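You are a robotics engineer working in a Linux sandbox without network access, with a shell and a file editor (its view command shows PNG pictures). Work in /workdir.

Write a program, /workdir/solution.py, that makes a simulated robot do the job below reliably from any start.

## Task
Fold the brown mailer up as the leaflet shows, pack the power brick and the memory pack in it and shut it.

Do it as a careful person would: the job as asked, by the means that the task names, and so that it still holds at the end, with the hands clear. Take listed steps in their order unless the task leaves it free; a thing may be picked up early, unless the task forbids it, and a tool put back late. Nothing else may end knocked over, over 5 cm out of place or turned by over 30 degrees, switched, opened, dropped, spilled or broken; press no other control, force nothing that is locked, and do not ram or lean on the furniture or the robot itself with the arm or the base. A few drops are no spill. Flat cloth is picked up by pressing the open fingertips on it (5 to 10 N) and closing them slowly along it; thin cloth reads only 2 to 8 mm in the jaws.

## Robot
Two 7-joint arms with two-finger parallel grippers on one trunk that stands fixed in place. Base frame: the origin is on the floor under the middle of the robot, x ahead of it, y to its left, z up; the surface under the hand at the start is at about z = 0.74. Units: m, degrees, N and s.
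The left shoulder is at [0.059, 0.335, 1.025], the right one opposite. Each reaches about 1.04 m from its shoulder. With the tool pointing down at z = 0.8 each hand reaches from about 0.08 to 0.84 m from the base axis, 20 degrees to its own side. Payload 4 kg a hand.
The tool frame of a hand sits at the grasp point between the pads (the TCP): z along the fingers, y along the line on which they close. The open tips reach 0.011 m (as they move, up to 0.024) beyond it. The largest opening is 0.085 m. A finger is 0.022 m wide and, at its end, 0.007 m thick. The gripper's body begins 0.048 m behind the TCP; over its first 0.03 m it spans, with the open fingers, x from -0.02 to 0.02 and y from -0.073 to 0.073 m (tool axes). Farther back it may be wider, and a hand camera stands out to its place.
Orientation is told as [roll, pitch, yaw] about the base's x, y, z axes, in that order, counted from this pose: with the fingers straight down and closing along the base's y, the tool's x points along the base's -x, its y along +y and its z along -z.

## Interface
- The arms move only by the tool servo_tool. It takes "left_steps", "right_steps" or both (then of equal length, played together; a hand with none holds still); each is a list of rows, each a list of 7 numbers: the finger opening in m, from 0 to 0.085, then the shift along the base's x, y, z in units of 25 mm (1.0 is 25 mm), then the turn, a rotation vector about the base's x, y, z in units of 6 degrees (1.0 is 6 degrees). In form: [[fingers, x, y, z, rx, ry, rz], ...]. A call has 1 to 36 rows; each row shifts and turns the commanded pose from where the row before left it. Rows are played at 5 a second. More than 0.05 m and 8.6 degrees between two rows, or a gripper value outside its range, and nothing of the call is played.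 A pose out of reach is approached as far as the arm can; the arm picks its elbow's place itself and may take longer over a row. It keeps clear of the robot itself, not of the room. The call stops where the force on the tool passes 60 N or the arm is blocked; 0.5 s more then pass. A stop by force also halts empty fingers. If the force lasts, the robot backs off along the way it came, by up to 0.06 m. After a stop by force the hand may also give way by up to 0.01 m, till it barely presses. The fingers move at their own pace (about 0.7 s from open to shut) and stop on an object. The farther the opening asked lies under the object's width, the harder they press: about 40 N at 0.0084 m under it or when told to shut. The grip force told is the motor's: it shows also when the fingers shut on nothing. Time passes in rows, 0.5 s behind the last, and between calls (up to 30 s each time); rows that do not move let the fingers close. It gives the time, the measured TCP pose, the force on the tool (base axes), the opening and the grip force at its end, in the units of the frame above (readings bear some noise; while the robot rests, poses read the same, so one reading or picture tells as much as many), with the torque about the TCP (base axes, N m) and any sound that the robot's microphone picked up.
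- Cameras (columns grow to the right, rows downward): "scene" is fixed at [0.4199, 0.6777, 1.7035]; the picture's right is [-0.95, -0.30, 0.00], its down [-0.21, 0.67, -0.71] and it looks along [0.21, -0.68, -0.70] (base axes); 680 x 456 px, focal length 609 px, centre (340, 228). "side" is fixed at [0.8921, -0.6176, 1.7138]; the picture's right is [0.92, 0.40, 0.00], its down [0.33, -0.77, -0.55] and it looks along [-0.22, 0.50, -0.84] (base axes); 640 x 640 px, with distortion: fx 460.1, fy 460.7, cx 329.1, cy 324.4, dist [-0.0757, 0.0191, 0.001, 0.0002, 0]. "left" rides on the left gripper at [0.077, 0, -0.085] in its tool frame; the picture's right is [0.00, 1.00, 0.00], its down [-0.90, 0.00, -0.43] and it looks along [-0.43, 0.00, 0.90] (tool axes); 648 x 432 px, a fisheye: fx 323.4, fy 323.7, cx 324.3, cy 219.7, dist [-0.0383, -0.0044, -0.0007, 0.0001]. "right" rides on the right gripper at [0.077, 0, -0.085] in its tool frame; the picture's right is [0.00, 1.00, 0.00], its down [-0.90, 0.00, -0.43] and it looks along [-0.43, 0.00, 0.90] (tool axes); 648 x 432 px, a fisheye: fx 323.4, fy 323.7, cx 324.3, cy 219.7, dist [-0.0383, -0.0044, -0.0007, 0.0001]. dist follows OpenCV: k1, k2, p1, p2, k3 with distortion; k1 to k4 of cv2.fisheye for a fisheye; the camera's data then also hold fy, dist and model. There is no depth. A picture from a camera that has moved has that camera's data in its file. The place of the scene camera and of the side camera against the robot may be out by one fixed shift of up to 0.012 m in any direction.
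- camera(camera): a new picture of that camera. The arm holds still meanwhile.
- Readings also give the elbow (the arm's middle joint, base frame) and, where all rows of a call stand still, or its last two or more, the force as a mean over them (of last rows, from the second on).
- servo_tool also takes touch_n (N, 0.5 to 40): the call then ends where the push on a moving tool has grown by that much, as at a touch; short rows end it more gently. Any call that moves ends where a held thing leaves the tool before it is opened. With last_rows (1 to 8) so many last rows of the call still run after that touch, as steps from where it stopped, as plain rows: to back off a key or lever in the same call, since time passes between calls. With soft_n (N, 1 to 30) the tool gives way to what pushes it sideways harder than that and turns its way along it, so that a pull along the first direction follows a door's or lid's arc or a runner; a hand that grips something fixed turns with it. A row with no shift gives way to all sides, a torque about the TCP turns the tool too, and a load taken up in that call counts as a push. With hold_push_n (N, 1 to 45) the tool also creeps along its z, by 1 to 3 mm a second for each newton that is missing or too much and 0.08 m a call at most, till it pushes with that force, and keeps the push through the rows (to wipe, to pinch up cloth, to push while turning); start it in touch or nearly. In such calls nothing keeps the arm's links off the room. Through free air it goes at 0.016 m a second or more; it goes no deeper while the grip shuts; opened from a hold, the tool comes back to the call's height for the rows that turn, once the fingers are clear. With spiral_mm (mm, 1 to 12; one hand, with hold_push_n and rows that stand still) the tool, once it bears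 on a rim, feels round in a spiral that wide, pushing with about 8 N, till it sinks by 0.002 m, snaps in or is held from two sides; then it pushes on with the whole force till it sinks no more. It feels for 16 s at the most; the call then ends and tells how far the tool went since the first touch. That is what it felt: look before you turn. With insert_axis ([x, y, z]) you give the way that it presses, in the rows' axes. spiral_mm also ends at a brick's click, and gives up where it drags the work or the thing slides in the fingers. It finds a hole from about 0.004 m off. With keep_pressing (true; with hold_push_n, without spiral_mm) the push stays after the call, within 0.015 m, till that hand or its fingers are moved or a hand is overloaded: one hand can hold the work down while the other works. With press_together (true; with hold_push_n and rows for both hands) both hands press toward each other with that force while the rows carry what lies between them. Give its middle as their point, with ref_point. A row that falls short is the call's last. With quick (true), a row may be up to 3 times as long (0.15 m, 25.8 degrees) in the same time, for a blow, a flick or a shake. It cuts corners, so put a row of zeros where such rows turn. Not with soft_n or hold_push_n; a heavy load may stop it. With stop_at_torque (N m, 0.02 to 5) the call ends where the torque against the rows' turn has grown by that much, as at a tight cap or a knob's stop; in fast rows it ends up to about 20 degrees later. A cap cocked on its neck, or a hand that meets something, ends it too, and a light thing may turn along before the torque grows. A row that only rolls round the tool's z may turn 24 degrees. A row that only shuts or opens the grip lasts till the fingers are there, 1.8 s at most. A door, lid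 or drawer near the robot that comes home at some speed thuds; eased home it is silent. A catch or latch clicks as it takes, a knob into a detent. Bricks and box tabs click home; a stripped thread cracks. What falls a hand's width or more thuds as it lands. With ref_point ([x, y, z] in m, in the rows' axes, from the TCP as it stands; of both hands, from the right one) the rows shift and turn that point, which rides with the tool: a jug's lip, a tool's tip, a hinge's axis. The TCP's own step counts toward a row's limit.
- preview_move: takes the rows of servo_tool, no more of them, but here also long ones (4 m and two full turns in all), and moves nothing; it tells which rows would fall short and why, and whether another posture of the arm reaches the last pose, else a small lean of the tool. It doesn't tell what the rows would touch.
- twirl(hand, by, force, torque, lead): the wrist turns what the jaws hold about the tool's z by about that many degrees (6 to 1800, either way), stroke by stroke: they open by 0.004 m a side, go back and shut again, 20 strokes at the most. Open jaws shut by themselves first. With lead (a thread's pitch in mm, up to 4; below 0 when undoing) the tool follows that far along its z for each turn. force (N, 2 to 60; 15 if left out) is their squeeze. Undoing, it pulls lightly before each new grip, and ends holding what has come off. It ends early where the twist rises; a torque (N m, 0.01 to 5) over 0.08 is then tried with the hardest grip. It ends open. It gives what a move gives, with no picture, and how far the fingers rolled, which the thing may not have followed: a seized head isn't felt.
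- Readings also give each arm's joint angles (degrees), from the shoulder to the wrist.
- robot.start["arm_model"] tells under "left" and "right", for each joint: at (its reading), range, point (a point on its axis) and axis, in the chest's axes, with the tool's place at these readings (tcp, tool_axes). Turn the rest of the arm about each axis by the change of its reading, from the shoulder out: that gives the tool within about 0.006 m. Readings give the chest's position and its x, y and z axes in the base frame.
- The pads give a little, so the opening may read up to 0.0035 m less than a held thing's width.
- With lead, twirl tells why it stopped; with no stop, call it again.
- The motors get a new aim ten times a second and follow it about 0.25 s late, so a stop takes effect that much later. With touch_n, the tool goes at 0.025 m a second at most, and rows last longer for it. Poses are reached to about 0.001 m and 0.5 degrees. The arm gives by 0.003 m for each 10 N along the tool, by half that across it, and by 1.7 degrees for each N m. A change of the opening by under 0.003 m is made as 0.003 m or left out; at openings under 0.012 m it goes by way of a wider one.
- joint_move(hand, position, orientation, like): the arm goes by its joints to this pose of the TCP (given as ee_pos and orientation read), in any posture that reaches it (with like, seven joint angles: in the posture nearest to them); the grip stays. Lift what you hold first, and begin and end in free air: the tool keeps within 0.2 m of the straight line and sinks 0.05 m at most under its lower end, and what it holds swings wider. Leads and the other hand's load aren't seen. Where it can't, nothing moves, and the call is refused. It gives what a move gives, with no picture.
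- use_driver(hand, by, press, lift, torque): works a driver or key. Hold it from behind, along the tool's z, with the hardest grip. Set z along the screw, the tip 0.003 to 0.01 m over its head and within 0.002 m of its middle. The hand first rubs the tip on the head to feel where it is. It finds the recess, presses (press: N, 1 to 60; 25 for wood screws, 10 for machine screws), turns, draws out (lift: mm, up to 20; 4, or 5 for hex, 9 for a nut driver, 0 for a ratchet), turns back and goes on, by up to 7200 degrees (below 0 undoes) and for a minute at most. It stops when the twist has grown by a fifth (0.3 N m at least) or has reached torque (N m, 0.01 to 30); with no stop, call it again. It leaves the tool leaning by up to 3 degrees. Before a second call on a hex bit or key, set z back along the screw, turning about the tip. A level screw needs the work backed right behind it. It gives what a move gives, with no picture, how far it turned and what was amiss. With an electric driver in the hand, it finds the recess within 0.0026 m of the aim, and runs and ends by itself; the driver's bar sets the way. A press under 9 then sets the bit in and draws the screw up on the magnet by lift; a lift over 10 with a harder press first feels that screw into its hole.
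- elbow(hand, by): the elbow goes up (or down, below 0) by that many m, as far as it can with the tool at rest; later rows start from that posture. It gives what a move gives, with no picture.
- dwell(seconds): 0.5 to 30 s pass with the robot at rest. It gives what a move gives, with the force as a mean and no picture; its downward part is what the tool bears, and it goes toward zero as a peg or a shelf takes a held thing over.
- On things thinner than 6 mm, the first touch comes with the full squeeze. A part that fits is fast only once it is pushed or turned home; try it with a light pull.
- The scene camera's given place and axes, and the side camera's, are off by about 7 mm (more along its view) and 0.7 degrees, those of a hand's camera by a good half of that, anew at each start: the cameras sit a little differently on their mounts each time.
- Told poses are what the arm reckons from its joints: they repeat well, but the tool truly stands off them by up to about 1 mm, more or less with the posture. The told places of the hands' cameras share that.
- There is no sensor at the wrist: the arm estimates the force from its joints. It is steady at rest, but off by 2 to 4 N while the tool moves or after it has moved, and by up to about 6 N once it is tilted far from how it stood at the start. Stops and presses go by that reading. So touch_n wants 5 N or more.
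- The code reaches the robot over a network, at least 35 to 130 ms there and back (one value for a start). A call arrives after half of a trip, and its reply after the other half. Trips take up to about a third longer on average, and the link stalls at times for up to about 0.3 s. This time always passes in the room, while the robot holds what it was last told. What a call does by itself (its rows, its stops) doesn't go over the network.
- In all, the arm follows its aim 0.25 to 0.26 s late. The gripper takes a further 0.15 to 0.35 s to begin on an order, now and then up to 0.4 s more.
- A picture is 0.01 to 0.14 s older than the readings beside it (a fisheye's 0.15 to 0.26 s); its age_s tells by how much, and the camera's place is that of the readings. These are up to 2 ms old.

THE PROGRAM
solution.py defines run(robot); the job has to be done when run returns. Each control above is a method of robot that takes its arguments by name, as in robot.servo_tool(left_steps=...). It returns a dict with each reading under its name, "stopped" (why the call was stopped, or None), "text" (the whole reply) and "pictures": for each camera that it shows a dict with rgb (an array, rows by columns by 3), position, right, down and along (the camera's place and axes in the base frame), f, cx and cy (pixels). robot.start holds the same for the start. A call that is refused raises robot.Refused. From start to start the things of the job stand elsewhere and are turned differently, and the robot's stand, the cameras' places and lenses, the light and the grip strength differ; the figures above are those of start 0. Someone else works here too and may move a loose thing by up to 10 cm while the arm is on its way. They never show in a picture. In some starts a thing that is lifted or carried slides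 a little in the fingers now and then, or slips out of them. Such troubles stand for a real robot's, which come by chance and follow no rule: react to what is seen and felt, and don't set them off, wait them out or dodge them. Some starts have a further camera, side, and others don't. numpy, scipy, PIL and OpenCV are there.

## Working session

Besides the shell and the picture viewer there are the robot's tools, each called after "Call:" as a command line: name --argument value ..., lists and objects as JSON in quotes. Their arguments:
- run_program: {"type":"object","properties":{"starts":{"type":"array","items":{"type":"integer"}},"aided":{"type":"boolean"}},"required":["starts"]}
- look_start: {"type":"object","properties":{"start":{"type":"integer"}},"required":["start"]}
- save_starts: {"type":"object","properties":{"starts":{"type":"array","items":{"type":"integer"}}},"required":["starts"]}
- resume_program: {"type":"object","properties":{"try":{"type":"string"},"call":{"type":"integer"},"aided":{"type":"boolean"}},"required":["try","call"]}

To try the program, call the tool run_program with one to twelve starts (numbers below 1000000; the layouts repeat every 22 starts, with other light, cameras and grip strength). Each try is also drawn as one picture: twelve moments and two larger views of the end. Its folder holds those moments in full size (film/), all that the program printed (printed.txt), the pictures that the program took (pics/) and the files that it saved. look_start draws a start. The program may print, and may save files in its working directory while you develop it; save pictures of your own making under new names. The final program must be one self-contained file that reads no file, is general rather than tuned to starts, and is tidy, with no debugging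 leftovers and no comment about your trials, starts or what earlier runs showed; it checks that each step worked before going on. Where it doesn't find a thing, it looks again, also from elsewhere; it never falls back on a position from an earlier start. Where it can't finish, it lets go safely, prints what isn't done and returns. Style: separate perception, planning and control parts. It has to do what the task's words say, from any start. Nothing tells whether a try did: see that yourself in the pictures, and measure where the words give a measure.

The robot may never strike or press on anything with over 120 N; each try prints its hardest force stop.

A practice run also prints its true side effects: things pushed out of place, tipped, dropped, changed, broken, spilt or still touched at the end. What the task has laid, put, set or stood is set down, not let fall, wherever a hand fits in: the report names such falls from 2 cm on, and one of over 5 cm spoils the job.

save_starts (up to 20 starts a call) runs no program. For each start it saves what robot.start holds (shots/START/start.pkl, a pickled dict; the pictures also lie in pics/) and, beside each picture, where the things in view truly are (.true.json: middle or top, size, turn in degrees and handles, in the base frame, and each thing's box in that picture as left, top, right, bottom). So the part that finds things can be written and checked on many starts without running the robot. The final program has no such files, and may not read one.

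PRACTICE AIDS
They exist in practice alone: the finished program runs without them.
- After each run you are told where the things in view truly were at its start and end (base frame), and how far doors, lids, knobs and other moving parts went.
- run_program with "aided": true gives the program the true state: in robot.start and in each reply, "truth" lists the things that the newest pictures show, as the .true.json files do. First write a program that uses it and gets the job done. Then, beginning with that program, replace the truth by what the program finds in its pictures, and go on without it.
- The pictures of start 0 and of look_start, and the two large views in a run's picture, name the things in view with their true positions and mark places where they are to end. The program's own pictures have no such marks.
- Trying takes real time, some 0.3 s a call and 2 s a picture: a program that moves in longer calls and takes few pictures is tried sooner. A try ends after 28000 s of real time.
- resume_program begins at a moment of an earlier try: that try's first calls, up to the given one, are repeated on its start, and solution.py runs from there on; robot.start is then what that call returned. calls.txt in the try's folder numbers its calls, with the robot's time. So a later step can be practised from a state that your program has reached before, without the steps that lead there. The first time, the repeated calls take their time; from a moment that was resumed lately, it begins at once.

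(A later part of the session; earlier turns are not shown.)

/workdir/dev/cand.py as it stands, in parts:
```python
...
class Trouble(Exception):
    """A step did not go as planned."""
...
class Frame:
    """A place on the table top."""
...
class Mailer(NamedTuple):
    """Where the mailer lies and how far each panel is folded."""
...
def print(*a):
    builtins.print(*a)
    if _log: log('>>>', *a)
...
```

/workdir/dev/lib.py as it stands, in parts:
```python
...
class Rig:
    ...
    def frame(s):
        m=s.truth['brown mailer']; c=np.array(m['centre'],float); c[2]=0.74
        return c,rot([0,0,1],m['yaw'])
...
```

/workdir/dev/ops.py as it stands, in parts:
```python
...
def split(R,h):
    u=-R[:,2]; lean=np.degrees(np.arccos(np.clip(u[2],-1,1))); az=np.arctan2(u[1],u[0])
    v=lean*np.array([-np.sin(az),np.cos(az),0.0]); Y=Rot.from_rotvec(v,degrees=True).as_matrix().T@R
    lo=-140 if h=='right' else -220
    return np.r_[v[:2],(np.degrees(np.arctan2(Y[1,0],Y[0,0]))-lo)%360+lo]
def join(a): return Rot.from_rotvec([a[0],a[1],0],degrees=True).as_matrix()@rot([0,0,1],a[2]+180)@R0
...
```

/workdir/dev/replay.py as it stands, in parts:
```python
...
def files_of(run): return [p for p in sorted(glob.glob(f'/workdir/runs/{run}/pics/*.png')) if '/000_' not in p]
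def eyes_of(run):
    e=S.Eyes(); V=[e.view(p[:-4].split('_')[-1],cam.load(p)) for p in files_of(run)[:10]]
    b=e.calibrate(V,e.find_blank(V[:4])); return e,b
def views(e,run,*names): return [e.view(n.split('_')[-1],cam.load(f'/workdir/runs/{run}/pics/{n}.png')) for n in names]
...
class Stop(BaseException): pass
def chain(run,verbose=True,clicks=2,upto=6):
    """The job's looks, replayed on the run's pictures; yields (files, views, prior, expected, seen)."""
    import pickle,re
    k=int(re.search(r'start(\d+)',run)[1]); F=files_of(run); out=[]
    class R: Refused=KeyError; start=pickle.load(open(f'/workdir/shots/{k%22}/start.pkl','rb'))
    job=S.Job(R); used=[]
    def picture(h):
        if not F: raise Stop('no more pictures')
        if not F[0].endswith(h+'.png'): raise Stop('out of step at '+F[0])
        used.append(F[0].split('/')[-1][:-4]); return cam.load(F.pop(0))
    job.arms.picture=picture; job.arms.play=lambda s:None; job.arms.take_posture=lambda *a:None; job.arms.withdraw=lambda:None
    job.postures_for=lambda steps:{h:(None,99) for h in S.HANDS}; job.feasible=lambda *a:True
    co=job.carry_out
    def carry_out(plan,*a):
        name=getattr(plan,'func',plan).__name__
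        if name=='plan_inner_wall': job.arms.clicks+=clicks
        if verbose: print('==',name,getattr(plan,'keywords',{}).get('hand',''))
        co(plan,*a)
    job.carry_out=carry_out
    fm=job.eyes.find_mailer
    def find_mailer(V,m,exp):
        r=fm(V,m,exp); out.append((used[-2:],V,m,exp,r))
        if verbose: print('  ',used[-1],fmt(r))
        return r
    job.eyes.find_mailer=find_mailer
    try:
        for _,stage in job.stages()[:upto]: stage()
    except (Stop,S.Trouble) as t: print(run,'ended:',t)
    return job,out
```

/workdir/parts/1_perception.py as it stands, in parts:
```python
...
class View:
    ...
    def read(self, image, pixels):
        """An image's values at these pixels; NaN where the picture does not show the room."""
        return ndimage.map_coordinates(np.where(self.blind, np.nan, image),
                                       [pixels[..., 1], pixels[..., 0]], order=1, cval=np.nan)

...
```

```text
truly, at the end (base frame, m): brown mailer middle [0.55, 0.034, 0.741], turned -90.0 degrees; power brick middle [0.556, 0.051, 0.755], turned 179.0 degrees; brown mailer inside top [0.554, 0.034, 0.743], turned -90.0 degrees; memory pack middle [0.561, -0.018, 0.752], turned -175.0 degrees; brown mailer right wall top middle [0.55, -0.066, 0.809], turned to 92.4 degrees (shut 90.0, open 0.0); brown mailer left wall top middle [0.549, 0.134, 0.809], turned to 93.0 degrees (shut 90.0, open 0.0); brown mailer right front ear middle [0.516, -0.066, 0.775], turned to 89.5 degrees (shut 90.0, open 0.0); brown mailer right outer wall middle [0.55, -0.07, 0.776], turned to 89.6 degrees (shut 90.0, open 0.0); brown mailer left front ear middle [0.515, 0.134, 0.775], turned to 89.5 degrees (shut 90.0, open 0.0); brown mailer right lid wing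 middle [0.551, -0.057, 0.782], turned to 92.7 degrees (shut 90.0, open 0.0); brown mailer left outer wall middle [0.549, 0.137, 0.776], turned to 89.6 degrees (shut 90.0, open 0.0); brown mailer left lid wing middle [0.55, 0.125, 0.782], turned to 92.0 degrees (shut 90.0, open 0.0); brown mailer right inner wall middle [0.55, -0.062, 0.776], turned to 87.0 degrees (shut 90.0, open 0.0); brown mailer left inner wall middle [0.549, 0.13, 0.776], turned to 86.4 degrees (shut 90.0, open 0.0); brown mailer right back ear middle [0.583, -0.066, 0.774], turned to 89.6 degrees (shut 90.0, open 0.0); brown mailer left back ear middle [0.582, 0.134, 0.774], turned to 89.6 degrees (shut 90.0, open 0.0)
truly, parts that move: brown mailer left front ear turns from 90 (shut) to 0 (open) degrees: -0 at the start, -2.3 to 151.3 on the way, 89.5 at the end; brown mailer right inner wall turns from 90 (shut) to 0 (open) degrees: 0 at the start, 0 to 109.2 on the way, 87 at the end; brown mailer right wall top turns from 90 (shut) to 0 (open) degrees: 0 at the start, 0 to 98.5 on the way, 92.4 at the end; brown mailer right outer wall turns from 90 (shut) to 0 (open) degrees: 0 at the start, 0 to 93.1 on the way, 89.6 at the end; brown mailer front wall turns from 90 (shut) to 0 (open) degrees: 0 at the start, 0 to 135.6 on the way, 89.2 at the end; brown mailer right back ear turns from 90 (shut) to 0 (open) degrees: 0 at the start, -1.1 to 148.4 on the way, 89.6 at the end; brown mailer left outer wall turns from 90 (shut) to 0 (open) degrees: 0 at the start, -0.1 to 90.4 on the way, 89.6 at the end; brown mailer right front ear turns from 90 (shut) to 0 (open) degrees: -0 at the start, -2.3 to 147.9 on the way, 89.5 at the end
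Trying again: the left hand does not hold what it should
The mailer is folded, packed and shut.

start 157: the program ran to its end; ended at 1055 s after 422 calls; force stops 0; side effects: none; picture: runs/102_start157/film.png
truly, at the start (base frame, m): brown mailer middle [0.614, -0.22, 0.741], turned -21.0 degrees; power brick middle [0.456, 0.141, 0.752], turned 47.0 degrees; brown mailer inside top [0.615, -0.216, 0.743], turned -21.0 degrees; memory pack middle [0.679, -0.468, 0.749], turned -20.0 degrees; brown mailer front wall middle [0.579, -0.308, 0.741], turned to 0.0 degrees (shut 90.0, open 0.0); brown mailer left front ear middle [0.461, -0.262, 0.741], turned to -0.0 degrees (shut 90.0, open 0.0); brown mailer left lid wing middle [0.572, 0.0, 0.741], turned to 0.0 degrees (shut 90.0, open 0.0); brown mailer left back ear middle [0.529, -0.086, 0.741], turned to 0.0 degrees (shut 90.0, open 0.0); brown mailer left outer wall middle [0.485, -0.17, 0.741], turned to 0.0 degrees (shut 90.0, open 0.0); brown mailer right front ear middle [0.699, -0.353, 0.741], turned to -0.0 degrees (shut 90.0, open 0.0); brown mailer left inner wall middle [0.416, -0.144, 0.741], turned to 0.0 degrees (shut 90.0, open 0.0); brown mailer left wall top middle [0.45, -0.157, 0.741], turned to 0.0 degrees (shut 90.0, open 0.0); brown mailer lid middle [0.682, -0.043, 0.741], turned to -0.0 degrees (shut 90.0, open 0.0); brown mailer tuck flap middle [0.714, 0.041, 0.741], turned to -0.0 degrees (shut 90.0, open 0.0); brown mailer right outer wall middle [0.742, -0.269, 0.741], turned to 0.0 degrees (shut 90.0, open 0.0); brown mailer back wall middle [0.648, -0.13, 0.741], turned to -0.0 degrees (shut 90.0, open 0.0)
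truly, at the end (base frame, m): brown mailer middle [0.552, 0.037, 0.741], turned -89.0 degrees; power brick middle [0.56, 0.052, 0.755], turned -179.0 degrees; brown mailer inside top [0.556, 0.037, 0.743], turned -89.0 degrees; memory pack middle [0.562, -0.017, 0.752], turned 6.0 degrees; brown mailer right wall top middle [0.553, -0.063, 0.809], turned to 92.8 degrees (shut 90.0, open 0.0); brown mailer left wall top middle [0.551, 0.137, 0.809], turned to 92.3 degrees (shut 90.0, open 0.0); brown mailer right front ear middle [0.518, -0.064, 0.775], turned to 89.5 degrees (shut 90.0, open 0.0); brown mailer left front ear middle [0.517, 0.137, 0.775], turned to 89.5 degrees (shut 90.0, open 0.0); brown mailer right outer wall middle [0.553, -0.067, 0.776], turned to 89.6 degrees (shut 90.0, open 0.0); brown mailer right lid wing middle [0.553, -0.054, 0.782], turned to 91.7 degrees (shut 90.0, open 0.0); brown mailer left outer wall middle [0.551, 0.14, 0.776], turned to 89.6 degrees (shut 90.0, open 0.0); brown mailer left lid wing middle [0.552, 0.128, 0.782], turned to 91.1 degrees (shut 90.0, open 0.0); brown mailer right inner wall middle [0.553, -0.059, 0.776], turned to 86.6 degrees (shut 90.0, open 0.0); brown mailer left inner wall middle [0.551, 0.133, 0.776], turned to 87.1 degrees (shut 90.0, open 0.0); brown mailer right back ear middle [0.586, -0.063, 0.774], turned to 89.6 degrees (shut 90.0, open 0.0); brown mailer left back ear middle [0.584, 0.137, 0.774], turned to 89.6 degrees (shut 90.0, open 0.0)
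truly, parts that move: brown mailer front wall turns from 90 (shut) to 0 (open) degrees: 0 at the start, 0 to 135.2 on the way, 89.2 at the end; brown mailer left front ear turns from 90 (shut) to 0 (open) degrees: -0 at the start, -1.7 to 149.8 on the way, 89.5 at the end; brown mailer left lid wing turns from 90 (shut) to 0 (open) degrees: 0 at the start, -1.7 to 157.5 on the way, 91.1 at the end; brown mailer left back ear turns from 90 (shut) to 0 (open) degrees: 0 at the start, -3.5 to 150.3 on the way, 89.6 at the end; brown mailer left outer wall turns from 90 (shut) to 0 (open) degrees: 0 at the start, -0.1 to 90.4 on the way, 89.6 at the end; brown mailer right front ear turns from 90 (shut) to 0 (open) degrees: -0 at the start, -1.7 to 148.4 on the way, 89.5 at the end; brown mailer left inner wall turns from 90 (shut) to 0 (open) degrees: 0 at the start, 0 to 109 on the way, 87.1 at the end; brown mailer left wall top turns from 90 (shut) to 0 (open) degrees: 0 at the start, 0 to 98.5 on the way, 92.3 at the end
Trying again: the left hand does not hold what it should
The mailer is folded, packed and shut.

start 158: the program ran to its end; ended at 1101 s after 445 calls; force stops 0; side effects: none; picture: runs/102_start158/film.png
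truly, at the start (base frame, m): brown mailer middle [0.569, 0.202, 0.741], turned 179.0 degrees; power brick middle [0.679, 0.453, 0.752], turned 41.0 degrees; brown mailer inside top [0.569, 0.198, 0.743], turned 179.0 degrees; memory pack middle [0.586, -0.292, 0.749], turned 71.0 degrees; brown mailer right lid wing middle [0.448, 0.014, 0.741], turned to 0.0 degrees (shut 90.0, open 0.0); brown mailer front wall middle [0.571, 0.297, 0.741], turned to 0.0 degrees (shut 90.0, open 0.0); brown mailer right front ear middle [0.444, 0.299, 0.741], turned to -0.0 degrees (shut 90.0, open 0.0); brown mailer right back ear middle [0.44, 0.11, 0.741], turned to 0.0 degrees (shut 90.0, open 0.0); brown mailer left front ear middle [0.699, 0.293, 0.741], turned to -0.0 degrees (shut 90.0, open 0.0); brown mailer tuck flap middle [0.563, -0.078, 0.741], turned to -0.0 degrees (shut 90.0, open 0.0); brown mailer lid middle [0.565, 0.012, 0.741], turned to -0.0 degrees (shut 90.0, open 0.0); brown mailer back wall middle [0.567, 0.106, 0.741], turned to -0.0 degrees (shut 90.0, open 0.0); brown mailer right wall top middle [0.394, 0.206, 0.741], turned to 0.0 degrees (shut 90.0, open 0.0); brown mailer right inner wall middle [0.357, 0.206, 0.741], turned to 0.0 degrees (shut 90.0, open 0.0); brown mailer right outer wall middle [0.432, 0.205, 0.741], turned to 0.0 degrees (shut 90.0, open 0.0); brown mailer left outer wall middle [0.707, 0.199, 0.741], turned to 0.0 degrees (shut 90.0, open 0.0)
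truly, at the end (base frame, m): brown mailer middle [0.559, 0.033, 0.741], turned -90.0 degrees; brown mailer inside top [0.563, 0.033, 0.743], turned -90.0 degrees; memory pack middle [0.569, -0.02, 0.752], turned -175.0 degrees; brown mailer right wall top middle [0.559, -0.067, 0.81], turned to 89.7 degrees (shut 90.0, open 0.0); brown mailer left wall top middle [0.558, 0.133, 0.809], turned to 92.6 degrees (shut 90.0, open 0.0); brown mailer right front ear middle [0.525, -0.067, 0.775], turned to 89.5 degrees (shut 90.0, open 0.0); brown mailer left front ear middle [0.524, 0.133, 0.775], turned to 89.5 degrees (shut 90.0, open 0.0); brown mailer right lid wing middle [0.559, -0.059, 0.782], turned to 89.9 degrees (shut 90.0, open 0.0); brown mailer right outer wall middle [0.559, -0.071, 0.776], turned to 89.6 degrees (shut 90.0, open 0.0); brown mailer left lid wing middle [0.559, 0.125, 0.782], turned to 89.8 degrees (shut 90.0, open 0.0); brown mailer left outer wall middle [0.558, 0.137, 0.776], turned to 89.6 degrees (shut 90.0, open 0.0); brown mailer right inner wall middle [0.559, -0.063, 0.776], turned to 89.7 degrees (shut 90.0, open 0.0); brown mailer left inner wall middle [0.558, 0.129, 0.776], turned to 86.8 degrees (shut 90.0, open 0.0); brown mailer right back ear middle [0.592, -0.067, 0.774], turned to 89.6 degrees (shut 90.0, open 0.0); brown mailer left back ear middle [0.592, 0.133, 0.774], turned to 89.6 degrees (shut 90.0, open 0.0); brown mailer lid middle [0.559, 0.033, 0.808], turned to 90.4 degrees (shut 90.0, open 0.0)
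truly, parts that move: brown mailer right lid wing turns from 90 (shut) to 0 (open) degrees: 0 at the start, -1 to 155 on the way, 89.9 at the end; brown mailer front wall turns from 90 (shut) to 0 (open) degrees: 0 at the start, 0 to 134.8 on the way, 89.2 at the end; brown mailer right front ear turns from 90 (shut) to 0 (open) degrees: -0 at the start, -1.1 to 146 on the way, 89.5 at the end; brown mailer right back ear turns from 90 (shut) to 0 (open) degrees: 0 at the start, -1.1 to 150.6 on the way, 89.6 at the end; brown mailer left front ear turns from 90 (shut) to 0 (open) degrees: -0 at the start, -1.1 to 150.6 on the way, 89.5 at the end; brown mailer tuck flap turns from 90 (shut) to 0 (open) degrees: -0 at the start, -0 to 115.9 on the way, 89.3 at the end; brown mailer lid turns from 90 (shut) to 0 (open) degrees: -0 at the start, -2.3 to 90.4 on the way, 90.4 at the end; brown mailer back wall turns from 90 (shut) to 0 (open) degrees: -0 at the start, -0 to 137 on the way, 91.1 at the end
Trying again: the right hand does not hold what it should
The mailer is folded, packed and shut.

start 159: the program ran to its end; ended at 1084 s after 433 calls; force stops 0; side effects: none; picture: runs/102_start159/film.png
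truly, at the start (base frame, m): brown mailer middle [0.536, -0.106, 0.741], turned -113.0 degrees; power brick middle [0.656, 0.335, 0.752], turned -118.0 degrees; brown mailer inside top [0.54, -0.108, 0.743], turned -113.0 degrees; memory pack middle [0.634, -0.407, 0.749], turned 152.0 degrees; brown mailer right wall top middle [0.468, -0.268, 0.741], turned to 0.0 degrees (shut 90.0, open 0.0); brown mailer right inner wall middle [0.454, -0.302, 0.741], turned to 0.0 degrees (shut 90.0, open 0.0); brown mailer right outer wall middle [0.483, -0.233, 0.741], turned to 0.0 degrees (shut 90.0, open 0.0); brown mailer left front ear middle [0.498, 0.048, 0.741], turned to -0.0 degrees (shut 90.0, open 0.0); brown mailer left inner wall middle [0.618, 0.089, 0.741], turned to 0.0 degrees (shut 90.0, open 0.0); brown mailer left wall top middle [0.603, 0.055, 0.741], turned to 0.0 degrees (shut 90.0, open 0.0); brown mailer right back ear middle [0.573, -0.26, 0.741], turned to 0.0 degrees (shut 90.0, open 0.0); brown mailer right front ear middle [0.4, -0.188, 0.741], turned to -0.0 degrees (shut 90.0, open 0.0); brown mailer left outer wall middle [0.589, 0.02, 0.741], turned to 0.0 degrees (shut 90.0, open 0.0); brown mailer right lid wing middle [0.666, -0.288, 0.741], turned to 0.0 degrees (shut 90.0, open 0.0); brown mailer back wall middle [0.624, -0.143, 0.741], turned to -0.0 degrees (shut 90.0, open 0.0); brown mailer front wall middle [0.448, -0.07, 0.741], turned to 0.0 degrees (shut 90.0, open 0.0)
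truly, at the end (base frame, m): brown mailer middle [0.553, 0.036, 0.741], turned -91.0 degrees; power brick middle [0.56, 0.053, 0.755], turned -1.0 degrees; brown mailer inside top [0.557, 0.036, 0.743], turned -91.0 degrees; memory pack middle [0.562, -0.017, 0.752], turned -176.0 degrees; brown mailer right wall top middle [0.552, -0.064, 0.809], turned to 92.9 degrees (shut 90.0, open 0.0); brown mailer left wall top middle [0.554, 0.136, 0.809], turned to 92.7 degrees (shut 90.0, open 0.0); brown mailer right front ear middle [0.517, -0.064, 0.775], turned to 89.5 degrees (shut 90.0, open 0.0); brown mailer right outer wall middle [0.552, -0.068, 0.776], turned to 89.6 degrees (shut 90.0, open 0.0); brown mailer left front ear middle [0.52, 0.136, 0.775], turned to 89.5 degrees (shut 90.0, open 0.0); brown mailer right lid wing middle [0.553, -0.055, 0.782], turned to 91.9 degrees (shut 90.0, open 0.0); brown mailer left outer wall middle [0.554, 0.139, 0.776], turned to 89.6 degrees (shut 90.0, open 0.0); brown mailer left lid wing middle [0.555, 0.127, 0.782], turned to 91.7 degrees (shut 90.0, open 0.0); brown mailer right inner wall middle [0.552, -0.06, 0.776], turned to 86.5 degrees (shut 90.0, open 0.0); brown mailer left inner wall middle [0.554, 0.132, 0.776], turned to 86.7 degrees (shut 90.0, open 0.0); brown mailer right back ear middle [0.585, -0.065, 0.774], turned to 89.6 degrees (shut 90.0, open 0.0); brown mailer left back ear middle [0.587, 0.136, 0.774], turned to 89.6 degrees (shut 90.0, open 0.0)
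truly, parts that move: brown mailer right wall top turns from 90 (shut) to 0 (open) degrees: 0 at the start, 0 to 98.5 on the way, 92.9 at the end; brown mailer right inner wall turns from 90 (shut) to 0 (open) degrees: 0 at the start, 0 to 108.9 on the way, 86.5 at the end; brown mailer right outer wall turns from 90 (shut) to 0 (open) degrees: 0 at the start, 0 to 93.5 on the way, 89.6 at the end; brown mailer left front ear turns from 90 (shut) to 0 (open) degrees: -0 at the start, -1.1 to 149 on the way, 89.5 at the end; brown mailer left inner wall turns from 90 (shut) to 0 (open) degrees: 0 at the start, 0 to 110 on the way, 86.7 at the end; brown mailer left wall top turns from 90 (shut) to 0 (open) degrees: 0 at the start, 0 to 99.2 on the way, 92.7 at the end; brown mailer right back ear turns from 90 (shut) to 0 (open) degrees: 0 at the start, -1 to 146.7 on the way, 89.6 at the end; brown mailer right front ear turns from 90 (shut) to 0 (open) degrees: -0 at the start, -1.1 to 150.7 on the way, 89.5 at the end
Trying again: the right hand does not hold what it should
The mailer is folded, packed and shut.
```

```bash
cd /workdir && for r in runs/102_*; do echo -n "$(basename $r | sed 's/start//'):$(grep -c dwell $r/calls.txt)/$(wc -l < $r/calls.txt) "; done; echo; sed -n '/^def outline_shown/,$p' parts/1_perception.py | head -20 >/dev/null; sed -n 1,330p parts/1_perception.py
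```

```text
102_148:13/403 102_149:13/422 102_150:13/431 102_151:13/446 102_152:14/436 102_153:13/410 102_154:15/461 102_155:13/408 102_156:13/432 102_157:13/422 102_158:13/445 102_159:13/433 


# ======================================================================================
# Perception: pictures
# ======================================================================================

def ramp(values, zero, one):
    return np.clip((values - zero) / (one - zero), 0, 1)


def blurred(image, width=1.5):
    return cv2.GaussianBlur(image.astype(np.float32), (0, 0), width)


def unit(vectors):
    return vectors / np.maximum(np.linalg.norm(vectors, axis=-1, keepdims=True), 1e-9)


def mean_of_known(layers, weights=1.0):
    weights = np.isfinite(layers) * weights
    return (np.nan_to_num(layers) * weights).sum(0) / np.maximum(weights.sum(0), 1e-9)


class Grid:
    """Square cells on the table top; rows run along x."""

    def __init__(self, cell, x=(240, 1160), y=(-840, 840)):
        self.cell, self.corner = cell, np.array([x[0], y[0]], float)
        plane = np.mgrid[x[0]:x[1]:cell, y[0]:y[1]:cell].transpose(1, 2, 0)
        self.points = np.dstack([plane, np.full(plane.shape[:2], TABLE_TOP)])

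    def drawn(self, outlines):
        """A mask of the cells that the outlines cover."""
        mask = np.zeros(self.points.shape[:2], np.uint8)
        for outline in outlines:
            cells = (np.asarray(outline)[:, 1::-1] - self.corner[::-1]) / self.cell
            cv2.fillPoly(mask, [np.rint(16 * cells).astype(np.int32)], 1, shift=4)
        return mask


class View:
    """A hand camera's picture, sorted by colour into table, card, pale, teal and black.

    `mount` is how the camera really sits: a shift and a rotation vector in its own axes.
    `usual_tone` is the table's tone in the camera's first picture, unless this is the first.
    """

    def __init__(self, hand, picture, mount, usual_tone):
        self.hand, self.mount = hand, mount
        self.told_place = 1000 * np.array(picture["position"], float)
        self.told_axes = np.array([picture[axis] for axis in ("right", "down", "along")], float)
        self.focal = np.array([picture["f"], picture["fy"]])
        self.centre = np.array([picture["cx"], picture["cy"]])
        self.distortion = np.r_[picture["dist"][::-1], 1]
        rows, columns = np.indices(picture["rgb"].shape[:2])
        self.blind = np.hypot(columns - self.centre[0], rows - self.centre[1]) > self.centre[0] - 10
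        self.sort_colours(blurred(picture["rgb"], 0.7), usual_tone)
        self.mask_fingers()

    def table_tone(self, measures, usual):
        """The light, warmth and redness of the table where it is neither shaded nor glaring."""
        pixels = self.pixels(Grid(6, (470, 800), (-520, 500)).points)
        light, warmth, redness, glaring = (self.read(image, pixels) for image in measures)
        wooden = glaring < 0.05
        if usual is None:
            lit = light > np.nanpercentile(light, 80) - 0.9
            wooden &= lit & (warmth > np.percentile(warmth[lit], 70) - 0.15)
        else:
            departure = np.abs(np.dstack([light, warmth, redness]) - usual)
            wooden &= (departure < (1.3, 0.07, 0.04)).all(2)
            if wooden.sum() < 200:
                return usual
        least_red = np.percentile(redness[wooden], 5) + 0.009
        wooden &= redness < least_red + 0.025
        return np.array([np.median(light[wooden]), np.median(warmth[wooden]), least_red])

    def sort_colours(self, rgb, usual_tone):
        """Redness is a hue that shadows leave alone; all measures count from the table's."""
        red, green, blue = np.log(rgb + 4).transpose(2, 0, 1)
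        glare = rgb[..., 0] > 246
        measures = np.array([blurred(green), blurred(red - blue),
                             blurred(red - green + 0.55 * (blue - green)), blurred(glare)])
        self.tone = self.table_tone(measures, usual_tone)
        light, warmth, redness = measures[:3] - self.tone[:, None, None]
        warm = ramp(warmth, -0.17, -0.11) * ramp(light, -1.7, -1.4)
        self.light = green - self.tone[0]
        self.wood = np.where(glare, ramp(warmth, -0.35, -0.3), warm * ramp(redness, 0.05, 0.02))
        self.card = ~glare * warm * ramp(redness, 0.015, 0.055) * ramp(redness, 0.2, 0.16)
        self.pale = (~glare * ramp(warmth, -0.13, -0.2) * ramp(light, -0.9, -0.7)
                     * ramp(redness, -0.1, -0.05))
        self.teal = ramp(redness, -0.12, -0.3) * ramp(warmth, -0.4, -0.7) * ramp(light, -2.2, -1.8)
        self.cool = ramp(warmth, -0.05, -0.12)
        self.black = ramp(self.light, -0.6, -1.1) * self.cool * (1 - self.teal)
        others = (1 - self.card) * (1 - self.teal) * (1 - self.black) * ramp(self.light, -1.3, -0.9)
        self.foreign = np.maximum(self.wood, others)

    def mask_fingers(self):
        dark = np.uint8((self.light < -1.1) & (self.black > 0.5))
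        dark = cv2.morphologyEx(dark, cv2.MORPH_CLOSE, np.ones((1, 41)))
        blobs, _ = ndimage.label(dark & ~self.blind)
        fingers = np.isin(blobs, blobs[-1]) & (blobs > 0)
        fingers[:len(fingers) * 3 // 5] = False
        self.blind |= ndimage.binary_dilation(fingers, iterations=5)

    @property
    def place(self):
        return self.told_place + self.mount[:3] @ self.told_axes

    def pixels(self, points):
        """Where points of the base frame show in the picture."""
        rays = (points - self.place) @ (rotation(self.mount[3:]) @ self.told_axes).T
        aside = np.maximum(np.hypot(rays[..., 0], rays[..., 1]), 1e-9)
        angle = np.minimum(np.arctan2(aside, rays[..., 2]), 1.5)
        scale = angle * np.polyval(self.distortion, angle ** 2) / aside
        return self.centre + self.focal * rays[..., :2] * scale[..., None]

    def read(self, image, pixels):
        """An image's values at these pixels; NaN where the picture does not show the room."""
        return ndimage.map_coordinates(np.where(self.blind, np.nan, image),
                                       [pixels[..., 1], pixels[..., 0]], order=1, cval=np.nan)

    def seen(self, image, points):
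        return self.read(image, self.pixels(points))


# ======================================================================================
# Perception: fitting the mailer's edges to pictures
# ======================================================================================

def rim_samples(spacing=5.0):
    """Points along the outline of each flat panel: the panel's number, the place, the way out."""
    samples = []
    for number, panel in enumerate(PANELS.values()):
        corners = panel.outline
        outside = np.sign(cv2.contourArea(corners.astype(np.float32), oriented=True))
        for start, end in zip(corners, np.roll(corners, -1, 0)):
            count, (x, y) = int(np.linalg.norm(end - start) / spacing), unit(end - start)
            samples += [(number, *start + (end - start) * (step + 0.5) / count, 0,
                         outside * y, -outside * x, 0) for step in range(count)]
    samples = np.array(samples)
    return samples[:, 0].astype(int), samples[:, 1:4], samples[:, 4:]


RIM_OWNERS, RIM_POINTS, RIM_OUTWARD = rim_samples()
BLANK_GRID = Grid(1, (-250, 250), (-135, 315))
PANEL_MASKS = np.array([BLANK_GRID.drawn([panel.outline]) for panel in PANELS.values()], bool)


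def placements(mailer):
    """For all panels, the rotations and shifts from the flat blank to the base frame."""
    turns, shifts = zip(*(placement(name, mailer.angles) for name in PANELS))
    return mailer.frame.axes @ turns, mailer.frame.point(shifts)


def rim_of(mailer, points=RIM_POINTS):
    turns, shifts = placements(mailer)
    return np.einsum("nij,nj->ni", turns[RIM_OWNERS], points) + shifts[RIM_OWNERS]


def first_hits(mailer, eye, targets):
    """The panel (-1: none) that each ray from the eye meets first, and how far off."""
    turns, shifts = placements(mailer)
    origins = np.einsum("pj,pji->pi", eye - shifts, turns)[:, None]
    rays = unit(targets - eye) @ turns
    distances = -origins[..., 2] / np.where(np.abs(rays[..., 2]) < 1e-6, 1e-6, rays[..., 2])
    cells = np.rint((origins + distances[..., None] * rays)[..., :2] - BLANK_GRID.corner)
    x, y = np.clip(cells, 0, np.array(PANEL_MASKS.shape[1:]) - 1).astype(int).transpose(2, 0, 1)
    distances[~PANEL_MASKS[np.arange(len(PANELS))[:, None], x, y] | (distances < 0)] = np.inf
    nearest = distances.min(0)
    return np.where(np.isfinite(nearest), distances.argmin(0), -1), nearest


class Edges(NamedTuple):
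    """The rim samples that show in one view."""

    samples: np.ndarray
    offsets: np.ndarray
    pixels: np.ndarray
    normals: np.ndarray
    against_table: np.ndarray


def visible_edges(view, mailer):
    turns, _ = placements(mailer)
    points, faces = rim_of(mailer), turns[RIM_OWNERS, :, 2]
    outward = np.einsum("nij,nj->ni", turns[RIM_OWNERS], RIM_OUTWARD)
    along, rays = np.cross(faces, outward), points - view.place
    across, distances = unit(np.cross(rays, along)), np.linalg.norm(rays, axis=1)
    across *= np.sign(np.sum(across * outward, 1, keepdims=True))
    pixel = across * distances[:, None] / view.focal[0]
    inner, _ = first_hits(mailer, view.place, points - 1.5 * pixel)
    near, depths = first_hits(mailer, view.place, points + 2 * pixel)
    far, _ = first_hits(mailer, view.place, points + 6 * pixel)
    against_table = (near < 0) & (far < 0)
    bent = np.abs(np.sum(turns[near, :, 2] * faces, 1)) < cos(35)
    against_card = (near >= 0) & (near == far) & (depths > distances + np.where(bent, -8, 10))
    shown = np.flatnonzero((inner == RIM_OWNERS) & (against_table | against_card))
    offsets = CARD / 2 * faces * np.sign(np.sum(faces * across, 1, keepdims=True))
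    pixels = view.pixels(points + offsets)
    tangents = unit(view.pixels(points + offsets + along) - pixels)
    normals = view.pixels(points + offsets + across) - pixels
    normals = unit(normals - tangents * np.sum(normals * tangents, 1, keepdims=True))
    return Edges(shown, offsets[shown], pixels[shown], normals[shown], against_table[shown])


def edge_strengths(view, edges, reach):
    """How well an edge shows, from 0 to 1, at each whole pixel up to `reach` beside its place."""
    steps = np.arange(-reach - 2, reach + 3)[:, None, None]
    tangents = edges.normals[:, ::-1] * [1, -1]
    pixels = edges.pixels + steps * edges.normals + np.reshape([-1.2, 1.2], (2, 1, 1, 1)) * tangents
    card, wood, light = (view.read(image, pixels).mean(0)
                         for image in (view.card, view.wood, view.light))
    outline = np.maximum.reduce([wood[4:] - wood[:-4], 0.6 * (card[:-4] - card[4:]),
                                 card[:-4] * ramp(light[3:-1] - light[1:-3], 0.2, 0.7)])
    shading = np.abs(light[1:-3] - light[3:-1])
    shading = (1 - np.maximum(wood[:-4], wood[4:])) * shading / (shading + 0.06)
    return np.where(edges.against_table, outline, shading).T


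def edge_matches(view, edges, reach):
    """How far beside its place each edge is found, and the weight that the find deserves."""
    strengths = np.nan_to_num(edge_strengths(view, edges, reach), nan=-1.0)
    steps = np.arange(-reach, reach + 1)
    best = np.argmax(strengths * np.exp(-0.5 * (steps / reach) ** 2), 1)
    peak = strengths[np.arange(len(best)), best]
    close = np.abs(steps - steps[best, None]) <= 2
    masses = close * np.maximum(strengths - 0.5 * peak[:, None], 0) + 1e-9
    weights = ramp(peak, 0.3, 0.7) * ~(close & (strengths == -1)).any(1)
    return masses @ steps / masses.sum(1), weights * np.where(edges.against_table, 1, 0.5)


def fit(views, build, spreads, reaches):
    """The changes from the first guess that lay the mailer's edges on those in the pictures.

    `build(changes)` gives the mailer and may adjust the views; `spreads` are the changes'
    likely sizes.  One more unknown takes up an outline that shows too wide or too narrow.
    """
    spreads = np.r_[spreads, 0.7]
    changes = np.zeros(len(spreads))
    for reach in reaches:
        mailer = build(changes[:-1])
        edges = [visible_edges(view, mailer) for view in views]
        found, weights = np.hstack([edge_matches(*pair, reach) for pair in zip(views, edges)])

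        def displacements(trial):
            rim = rim_of(build(trial[:-1]))
            return np.concatenate([
                np.sum((view.pixels(rim[shown.samples] + shown.offsets) - shown.pixels)
                       * shown.normals, 1) + trial[-1] * shown.against_table
                for view, shown in zip(views, edges)])

        present = displacements(changes)
        slopes = np.array([displacements(changes + nudge) - present
                           for nudge in 0.01 * np.eye(len(changes))]).T / 0.01
        step = np.zeros(len(changes))
        for tolerance in np.geomspace(reach, max(0.7, reach / 6), 6):
            misfit = found - present - slopes @ step
            weighted = slopes.T * weights / (1 + (misfit / tolerance) ** 2) ** 2 / 2
            step = np.linalg.solve(weighted @ slopes + np.diag(spreads ** -2.0),
                                   weighted @ (found - present) - changes / spreads ** 2)
        changes += step
    return build(changes[:-1])


def shifted(mailer, changes):
    frame = mailer.frame
    return mailer.at(Frame(*np.array([frame.x, frame.y, frame.yaw]) + changes))


def refined(views, mailer, reaches=(12, 7, 4)):
    """The mailer with its place and all its folds fitted to the edges in the pictures."""
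    panels = list(PANELS)[1:]
    angles = np.array([mailer.angle(panel) for panel in panels])

    def build(changes):
        return shifted(mailer, changes[:3]).folded(dict(zip(panels, angles + changes[3:])))

    return fit(views, build, np.r_[20, 20, 8, np.where(angles > 15, 3, 0.7)], reaches)


def edge_support(views, mailer):
    """For each rim sample in view, how well its edge shows, and if it stands against the table."""
    edges = [visible_edges(view, mailer) for view in views]
    strengths = np.concatenate([edge_strengths(*pair, 1).max(1) for pair in zip(views, edges)])
    known = np.isfinite(strengths)
    return strengths[known], np.concatenate([shown.against_table for shown in edges])[known]


def outline_shown(views, mailer):
    """The part of the mailer's outline that the pictures show in its place."""
    strengths, against_table = edge_support(views, mailer)
    return np.sum(strengths[against_table] > 0.4) / max(against_table.sum(), 60)


def card_covered(views, mailer):
    """How many more pixels of card than of other things lie within the mailer's outline."""
    rim, total = rim_of(mailer), 0.0
    for view in views:
        pixels, mask = np.int32(16 * view.pixels(rim)), np.zeros(view.blind.shape, np.uint8)
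        for number in range(len(PANELS)):
            cv2.fillPoly(mask, [pixels[RIM_OWNERS == number]], 1, shift=4)
        total += np.sum((view.card - view.foreign)[(mask > 0) & ~view.blind])
    return total


def agreement(views, mailer):
    return card_covered(views, mailer) + 20 * np.sum(edge_support(views, mailer)[0] - 0.35)


def refolded(views, mailer, panel):
    """The mailer with one fold set to the angle that agrees best; one that is hidden stays."""
    trials = [mailer] + [mailer.folded({panel: angle}) for angle in range(0, 111, 6)]
    return max(trials, key=lambda trial: agreement(views, trial)
               - 8 * abs(trial.angle(panel) - mailer.angle(panel)))


def located(views, mailer, distance, turn, steps):
    """The mailer shifted and turned, within limits, to where the pictures show card."""
    points = rim_of(mailer.at(BASE), RIM_POINTS - 5 * RIM_OUTWARD)[::8] - BASE.origin
    span = np.linspace(-1, 1, 2 * steps + 1)
    moves = np.stack(np.meshgrid(distance * span, distance * span, 0), -1).reshape(-1, 1, 3)
    maps = [blurred(view.card - 3 * view.foreign, 0.3 * distance / steps) for view in views]
    candidates = []
    for change in turn * span:
        placed = shifted(mailer, (0, 0, change)).frame.point(points) + moves
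        scores = sum(np.nan_to_num(view.seen(image, placed), nan=-0.3).mean(1)
                     for view, image in zip(views, maps))
        candidates.append(shifted(mailer, (*moves[np.argmax(scores), 0, :2], change)))
    return max(candidates, key=partial(card_covered, views))
```

```bash
cd /workdir && python - <<'E'
import glob, os
from PIL import Image, ImageDraw
W,H=432,288
ps=sorted(glob.glob('runs/102_start154/pics/*.png'))[-11:]
print([os.path.basename(p) for p in ps])
ps=[ps[i] for i in (0,1,3,4,9,10)]
sheet=Image.new('RGB',(W*3,H*2))
for j,p in enumerate(ps):
    im=Image.open(p).convert('RGB')
    im=(im.crop((360,70,648,262)) if p.endswith('left.png') else im.crop((30,70,318,262))).resize((W,H),Image.LANCZOS)
    ImageDraw.Draw(im).text((4,4),os.path.basename(p),fill=(255,0,0))
    sheet.paste(im,((j//2)*W,(j%2)*H))
sheet.save('view/lid154.png')
E
```

```text
['460_left.png', '461_right.png', '467_right.png', '482_left.png', '483_right.png', '488_right.png', '497_left.png', '498_right.png', '503_right.png', '513_left.png', '514_right.png']
```

View /workdir/view/lid154.png

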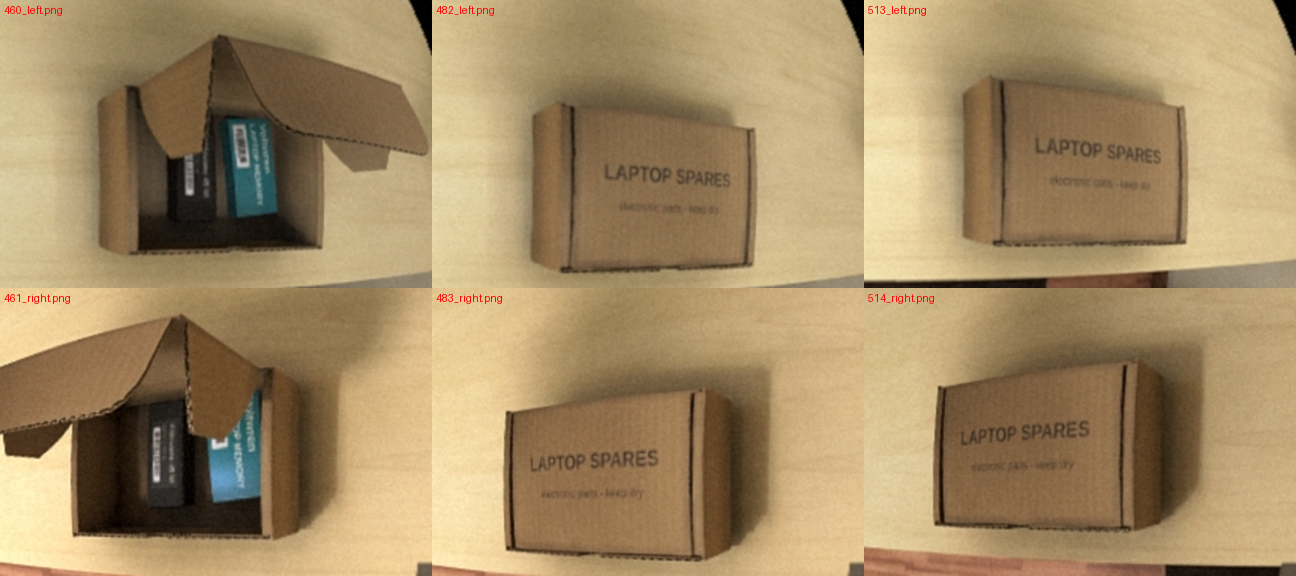

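```bash
cd /workdir && sed -n '/^class Eyes/,$p' parts/1_perception.py | sed -n '/def find_mailer/,/def find_table\|def find_item/p'; sed -n '/def unmoved/,+12p' parts/1_perception.py; cat > dev/lidcheck.py <<'E'
import sys; sys.path.insert(0,'/workdir/dev')
from replay import *
from multiprocessing import Pool
import glob,os,pickle
FULL = {'front': 90, 'back': 89, **{f'{h} {p}': a for h in S.HANDS for p, a in (('front ear', 90), ('back ear', 90), ('outer', 90), ('top', 92), ('inner', 87), ('wing', 91))}}
def one(run):
    e,b=eyes_of(run); N=[os.path.basename(p)[:-4] for p in files_of(run)]
    calls=open(f'/workdir/runs/{run}/calls.txt').read()
    pairs=[(a,c) for a,c in zip(N,N[1:]) if a.endswith('left') and c.endswith('right') and int(c[:3])==int(a[:3])+1]
    extra={'094_start139':2,'094_start145':1,'102_start154':2,'102_start152':int(os.environ.get('X152',0)),'088_start134':0}.get(run,0)
    pairs=pairs[-2-extra:]
    m=e.find_mailer(views(e,run,*pairs[0]),S.Mailer(S.Frame(555,35,-90),dict(FULL)),{'flap':62})
    out=[]
    for p in pairs[1:]:
        if m is None: break
        n=e.find_mailer(views(e,run,*p),m,{'lid':90,'flap':90})
        out.append((p,(m.frame.x,m.frame.y,m.frame.yaw),m.angles,n and ((n.frame.x,n.frame.y,n.frame.yaw),n.angles))); m=n
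    return run,{h:v.copy() for h,v in e.mounts.items()},out
if __name__=='__main__':
    runs=[os.path.basename(p) for a in sys.argv[1:] for p in sorted(glob.glob('/workdir/runs/'+a)) if 'start129' not in p]
    R=[]
    with Pool(2) as P:
        for run,mounts,out in P.imap(one,runs):
            R.append((run,mounts,out))
            print(run,' | '.join('None' if o[3] is None else 'lid %.0f flap %.0f back %.0f'%tuple(o[3][1][k] for k in ('lid','flap','back')) for o in out),flush=True)
    pickle.dump(R,open('/workdir/dev/lidcheck.pkl','wb'))
E
time OMP_NUM_THREADS=1 python -B dev/lidcheck.py '102_*' '094_*' '087_*' '088_*'
```

```text
    def find_mailer(self, views, mailer, expected):
        """The mailer as it is now, or None; the folds in `expected` may be done only in part."""
        def part_way(part):
            return mailer.folded({panel: np.interp(part, (0, 1), (mailer.angle(panel), angle))
                                  for panel, angle in expected.items()})

        guesses = [part_way(part) for part in ((1, 0.5, 0) if expected else (1,))]
        for search in ((120, 30, 6), (300, 120, 12)):
            moved = [located(views, located(views, guess, *search), 24, 8, 4) for guess in guesses]
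            best = max((refined(views, start) for start in guesses + moved),
                       key=partial(agreement, views))
            for panel in expected:
                best = refolded(views, best, panel)
            best = refined(views, best, (7, 4))
            if outline_shown(views, best) > 0.68 and card_covered(views, best) > 10000:
                return best
        return None

    def unmoved(self, views, mailer):
        seen = fit(views, partial(shifted, mailer), (10, 10, 4), (8, 4))
        return seen.frame.near(mailer.frame, 7, 3) and outline_shown(views, seen) > 0.5

    def find_table(self, views, blank):
    def unmoved(self, views, mailer):
        seen = fit(views, partial(shifted, mailer), (10, 10, 4), (8, 4))
        return seen.frame.near(mailer.frame, 7, 3) and outline_shown(views, seen) > 0.5

    def find_table(self, views, blank):
        grid = Grid(3)
        x, y = grid.points[:, 0, 0], grid.points[0, :, 1]
        wood, teal, pale = np.array([[view.seen(getattr(view, colour), grid.points)
                                      for view in views] for colour in ("wood", "teal", "pale")])
        covered = grid.drawn(blank.outlines().values()) | (mean_of_known(teal) > 0.2)
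        bare = np.where(ndimage.binary_dilation(covered, iterations=4), np.nan, wood)
        over = np.array([view.place[0] > 470 for view in views])
        middle = bare[over][:, :, np.abs(y) < 480]
102_start148 lid 6 flap 6 back 86
102_start149 lid 99 flap 90 back 89
102_start150 lid 98 flap 90 back 89
102_start151 lid 101 flap 90 back 90
102_start152 lid 96 flap 90 back 90
102_start153 lid 99 flap 90 back 90
102_start154 lid 99 flap 90 back 89 | lid 96 flap 90 back 88 | lid 98 flap 90 back 89
102_start155 lid 97 flap 90 back 89
102_start156 lid 99 flap 90 back 90
102_start157 lid 97 flap 90 back 89
102_start158 lid 98 flap 90 back 89
102_start159 lid 99 flap 90 back 89
094_start136 lid 97 flap 90 back 89
094_start137 lid 98 flap 90 back 90
094_start138 lid 98 flap 90 back 89
094_start139 lid 36 flap 64 back 90 | lid 82 flap 90 back 92 | lid 96 flap 89 back 89
094_start140 lid 97 flap 90 back 90
094_start141 lid 97 flap 90 back 89
094_start142 lid 99 flap 90 back 89
094_start143 lid 98 flap 90 back 89
094_start144 lid 98 flap 90 back 90
094_start145 lid 34 flap 64 back 90 | lid 98 flap 90 back 89
094_start146 lid 99 flap 90 back 90
094_start147 lid 100 flap 90 back 89
087_start112 lid 100 flap 90 back 89
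087_start113 lid 99 flap 90 back 89
087_start114 lid 96 flap 90 back 89
087_start115 lid 100 flap 90 back 90
087_start116 lid 97 flap 90 back 89
087_start117 lid 96 flap 90 back 89
087_start118 lid 99 flap 90 back 90
087_start119 lid 101 flap 90 back 90
087_start120 lid 96 flap 90 back 89
087_start121 lid 100 flap 90 back 90
087_start122 lid 98 flap 90 back 90
087_start123 lid 97 flap 90 back 89
088_start124 lid 100 flap 90 back 89
088_start125 lid 101 flap 90 back 89
088_start126 lid 100 flap 90 back 90
088_start127 lid 99 flap 90 back 89
088_start128 lid 99 flap 90 back 89
088_start130 lid 98 flap 90 back 89
088_start131 lid 98 flap 90 back 89
088_start132 lid 99 flap 90 back 89
088_start133 lid 97 flap 90 back 89
088_start134 lid 96 flap 90 back 90
088_start135 lid 98 flap 90 back 89
real	2m38.701s
user	5m10.239s
sys	0m0.898s
```

```bash
cd /workdir && python - <<'E'
p='dev/replay.py'; s=open(p).read()
s=s.replace("""    co=job.carry_out
""","""    vw=job.views; inside=[0]
    def views_(hands=S.HANDS):
        num=lambda p:int(p.split('/')[-1][:3])
        if inside[0] and len(F)>1 and F[0].endswith('left.png') and F[1].endswith('right.png') and num(F[1])==num(F[0])+1: raise S.Trouble('(replayed loss)')
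        return vw(hands)
    job.views=views_
    co=job.carry_out
""").replace("        co(plan,*a)\n","        inside[0]=1; co(plan,*a); inside[0]=0\n")
open(p,'w').write(s)
E
cat > dev/chainfull.py <<'E'
import sys; sys.path.insert(0,'/workdir/dev')
from replay import *
from multiprocessing import Pool
import io,contextlib,pickle
def one(run):
    b=io.StringIO()
    with contextlib.redirect_stdout(b):
        job,out=chain(run,upto=9)
    pickle.dump(({h:v.copy() for h,v in job.eyes.mounts.items()},[(u,(m.frame.x,m.frame.y,m.frame.yaw),m.angles,exp) for u,V,m,exp,r in out]),open(f'/workdir/dev/chain_{run}.pkl','wb'))
    return run+'\n'+b.getvalue()
if __name__=='__main__':
    with Pool(2) as P:
        for t in P.imap(one,sys.argv[1:]): print(t,flush=True)
E
time OMP_NUM_THREADS=1 python -B dev/chainfull.py 102_start154 102_start152 | cut -c1-200
```

```text
102_start154
== plan_parking 
   060_right (593.2,-113.2,-87.6) 
== plan_parking 
   079_right (592.6,-113.4,-87.6) 
== plan_stroke 
   088_right (567.9,-2.4,-91.6) 
== plan_stroke 
   098_right (562.7,24.6,-92.5) 
== plan_front_wall 
   120_right (563.0,24.1,-92.0) front=70
== plan_carry 
   135_right (643.5,1.0,0.0) front=69
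== plan_back_wall 
   164_right (645.5,-0.3,0.1) front=72 back=77
== plan_carry 
   177_right (563.4,34.8,-90.4) front=70 back=73
== plan_ears right
   201_right (563.1,34.5,-90.3) front=72 back=69 RFE=87 RBE=84
== plan_ears left
   224_right (562.7,35.9,-89.8) front=73 back=67 LFE=84 LBE=86 RFE=87 RBE=84
== plan_outer_wall right
   250_right (563.9,38.7,-89.8) front=78 back=67 LFE=85 LBE=88 RFE=83 RBE=83 RO=47
== plan_outer_wall left
   278_right (563.8,34.6,-90.1) front=79 back=67 LFE=87 LBE=86 LO=47 RFE=85 RBE=83 RO=46
== plan_inner_wall right
   330_right (563.8,35.2,-90.9) front=91 back=87 LFE=90 LBE=86 LO=45 RFE=84 RBE=83 RO=89 RT=83 RI=95
== plan_inner_wall left
   359_right (564.9,35.8,-90.5) front=90 back=88 LFE=90 LBE=82 LO=90 LT=97 LI=86 RFE=83 RBE=84 RO=88 RT=91 RI=87
== plan_packing 
Trying again: an edge that should be in view is not
   378_right (565.2,37.0,-90.5) front=89 back=88 LFE=90 LBE=82 LO=91 LT=91 LI=86 RFE=83 RBE=84 RO=88 RT=91 RI=89
== plan_nudge 
   388_right (565.1,36.3,-90.5) front=90 back=88 LFE=90 LBE=83 LO=90 LT=90 LI=86 RFE=83 RBE=84 RO=88 RT=90 RI=89
== plan_packing 
Trying again: an edge that should be in view is not
   407_right (565.1,37.0,-90.5) front=90 back=88 LFE=90 LBE=84 LO=91 LT=88 LI=83 RFE=85 RBE=82 RO=88 RT=89 RI=90
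== plan_wing right
   424_right (565.4,36.1,-90.6) front=91 back=89 LFE=90 LBE=84 LO=91 LT=88 LI=84 RFE=87 RBE=84 RW=93 RO=88 RT=86 RI=86
== plan_wing left
   441_right (570.9,36.2,-89.6) front=91 back=88 flap=2 LFE=90 LBE=83 LW=90 LO=90 LT=86 LI=84 RFE=87 RBE=85 RW=92 RO=88 RT=86 RI=86
== plan_flap 
   461_right (570.9,36.4,-89.9) front=90 back=88 flap=60 LFE=90 LBE=84 LW=89 LO=91 LT=88 LI=86 RFE=87 RBE=83 RW=92 RO=88 RT=85 RI=86
== plan_lid 
   483_right (560.3,35.2,-90.4) front=89 back=89 lid=95 flap=64 LFE=90 LBE=83 LW=89 LO=90 LT=88 LI=86 RFE=87 RBE=84 RW=92 RO=88 RT=85 RI=86
== plan_lid 
   498_right (559.5,35.4,-90.3) front=90 back=89 lid=97 flap=66 LFE=90 LBE=83 LW=89 LO=97 LT=88 LI=86 RFE=87 RBE=85 RW=92 RO=89 RT=85 RI=86
== plan_lid 
   514_right (559.8,35.9,-90.5) front=90 back=89 lid=94 flap=71 LFE=90 LBE=83 LW=89 LO=98 LT=88 LI=86 RFE=87 RBE=84 RW=92 RO=88 RT=85 RI=86
102_start154 ended: the lid and the flap did not stay folded

102_start152
== plan_parking 
   058_right (600.2,-12.9,-98.6) 
== plan_stroke 
   068_right (505.9,39.0,-91.4) 
== plan_front_wall 
   091_right (506.7,38.0,-90.9) front=77
== plan_carry 
   106_right (592.1,1.5,-0.3) front=77
== plan_back_wall 
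   137_right (589.6,5.6,1.6) front=79 LBE=-2
== plan_back_wall 
   167_right (588.9,0.6,1.8) front=77 back=75 LBE=-2
== plan_carry 
   181_right (547.8,32.7,-90.0) front=79 back=72 LBE=-2
== plan_ears right
   206_right (549.3,32.7,-90.0) front=73 back=69 LBE=-2 RFE=85 RBE=82
== plan_ears left
   229_right (548.2,33.7,-88.9) front=74 back=68 LFE=87 LBE=86 RFE=84 RBE=81
== plan_outer_wall right
   256_right (547.3,35.4,-88.7) front=79 back=68 LFE=84 LBE=87 RFE=84 RBE=80 RO=46
== plan_outer_wall left
   284_right (546.5,33.3,-88.7) front=79 back=68 LFE=84 LBE=85 LO=46 RFE=83 RBE=80 RO=46
== plan_inner_wall right
   337_right (546.9,32.5,-88.9) front=91 back=88 LFE=85 LBE=84 LO=42 RFE=83 RBE=84 RO=89 RT=92 RI=87
== plan_inner_wall left
   366_right (547.8,32.1,-88.9) front=91 back=88 LFE=83 LBE=82 LO=89 LT=93 LI=95 RFE=84 RBE=85 RO=89 RT=92 RI=87
== plan_packing 
Trying again: an edge that should be in view is not
   384_right (548.3,33.1,-88.8) front=90 back=88 LFE=85 LBE=83 LO=90 LT=89 LI=82 RFE=84 RBE=84 RO=89 RT=92 RI=87
== plan_nudge 
   395_right (547.8,32.8,-88.9) front=91 back=88 LFE=84 LBE=83 LO=90 LT=89 LI=82 RFE=85 RBE=84 RO=89 RT=91 RI=85
== plan_packing 
Trying again: an edge that should be in view is not
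   414_right (548.3,33.1,-88.8) front=90 back=88 LFE=84 LBE=83 LO=89 LT=89 LI=81 RFE=85 RBE=84 RO=89 RT=92 RI=86
== plan_wing right
   431_right (547.9,33.0,-89.4) front=91 back=88 LFE=84 LBE=83 LO=89 LT=90 LI=81 RFE=87 RBE=85 RW=90 RO=89 RT=93 RI=86
== plan_wing left
   448_right (551.8,34.1,-88.3) front=91 back=87 LFE=84 LBE=83 LW=97 LO=89 LT=91 LI=80 RFE=87 RBE=83 RW=90 RO=88 RT=93 RI=86
== plan_flap 
   468_right (552.5,34.4,-88.1) front=91 back=88 flap=60 LFE=85 LBE=84 LW=91 LO=90 LT=91 LI=79 RFE=87 RBE=85 RW=88 RO=89 RT=93 RI=86
== plan_lid 
   488_right (553.3,34.2,-88.0) front=89 back=90 lid=96 flap=90 LFE=84 LBE=85 LW=91 LO=90 LT=91 LI=79 RFE=87 RBE=85 RW=88 RO=89 RT=93 RI=86

real	0m52.635s
user	1m37.626s
sys	0m1.007s
```

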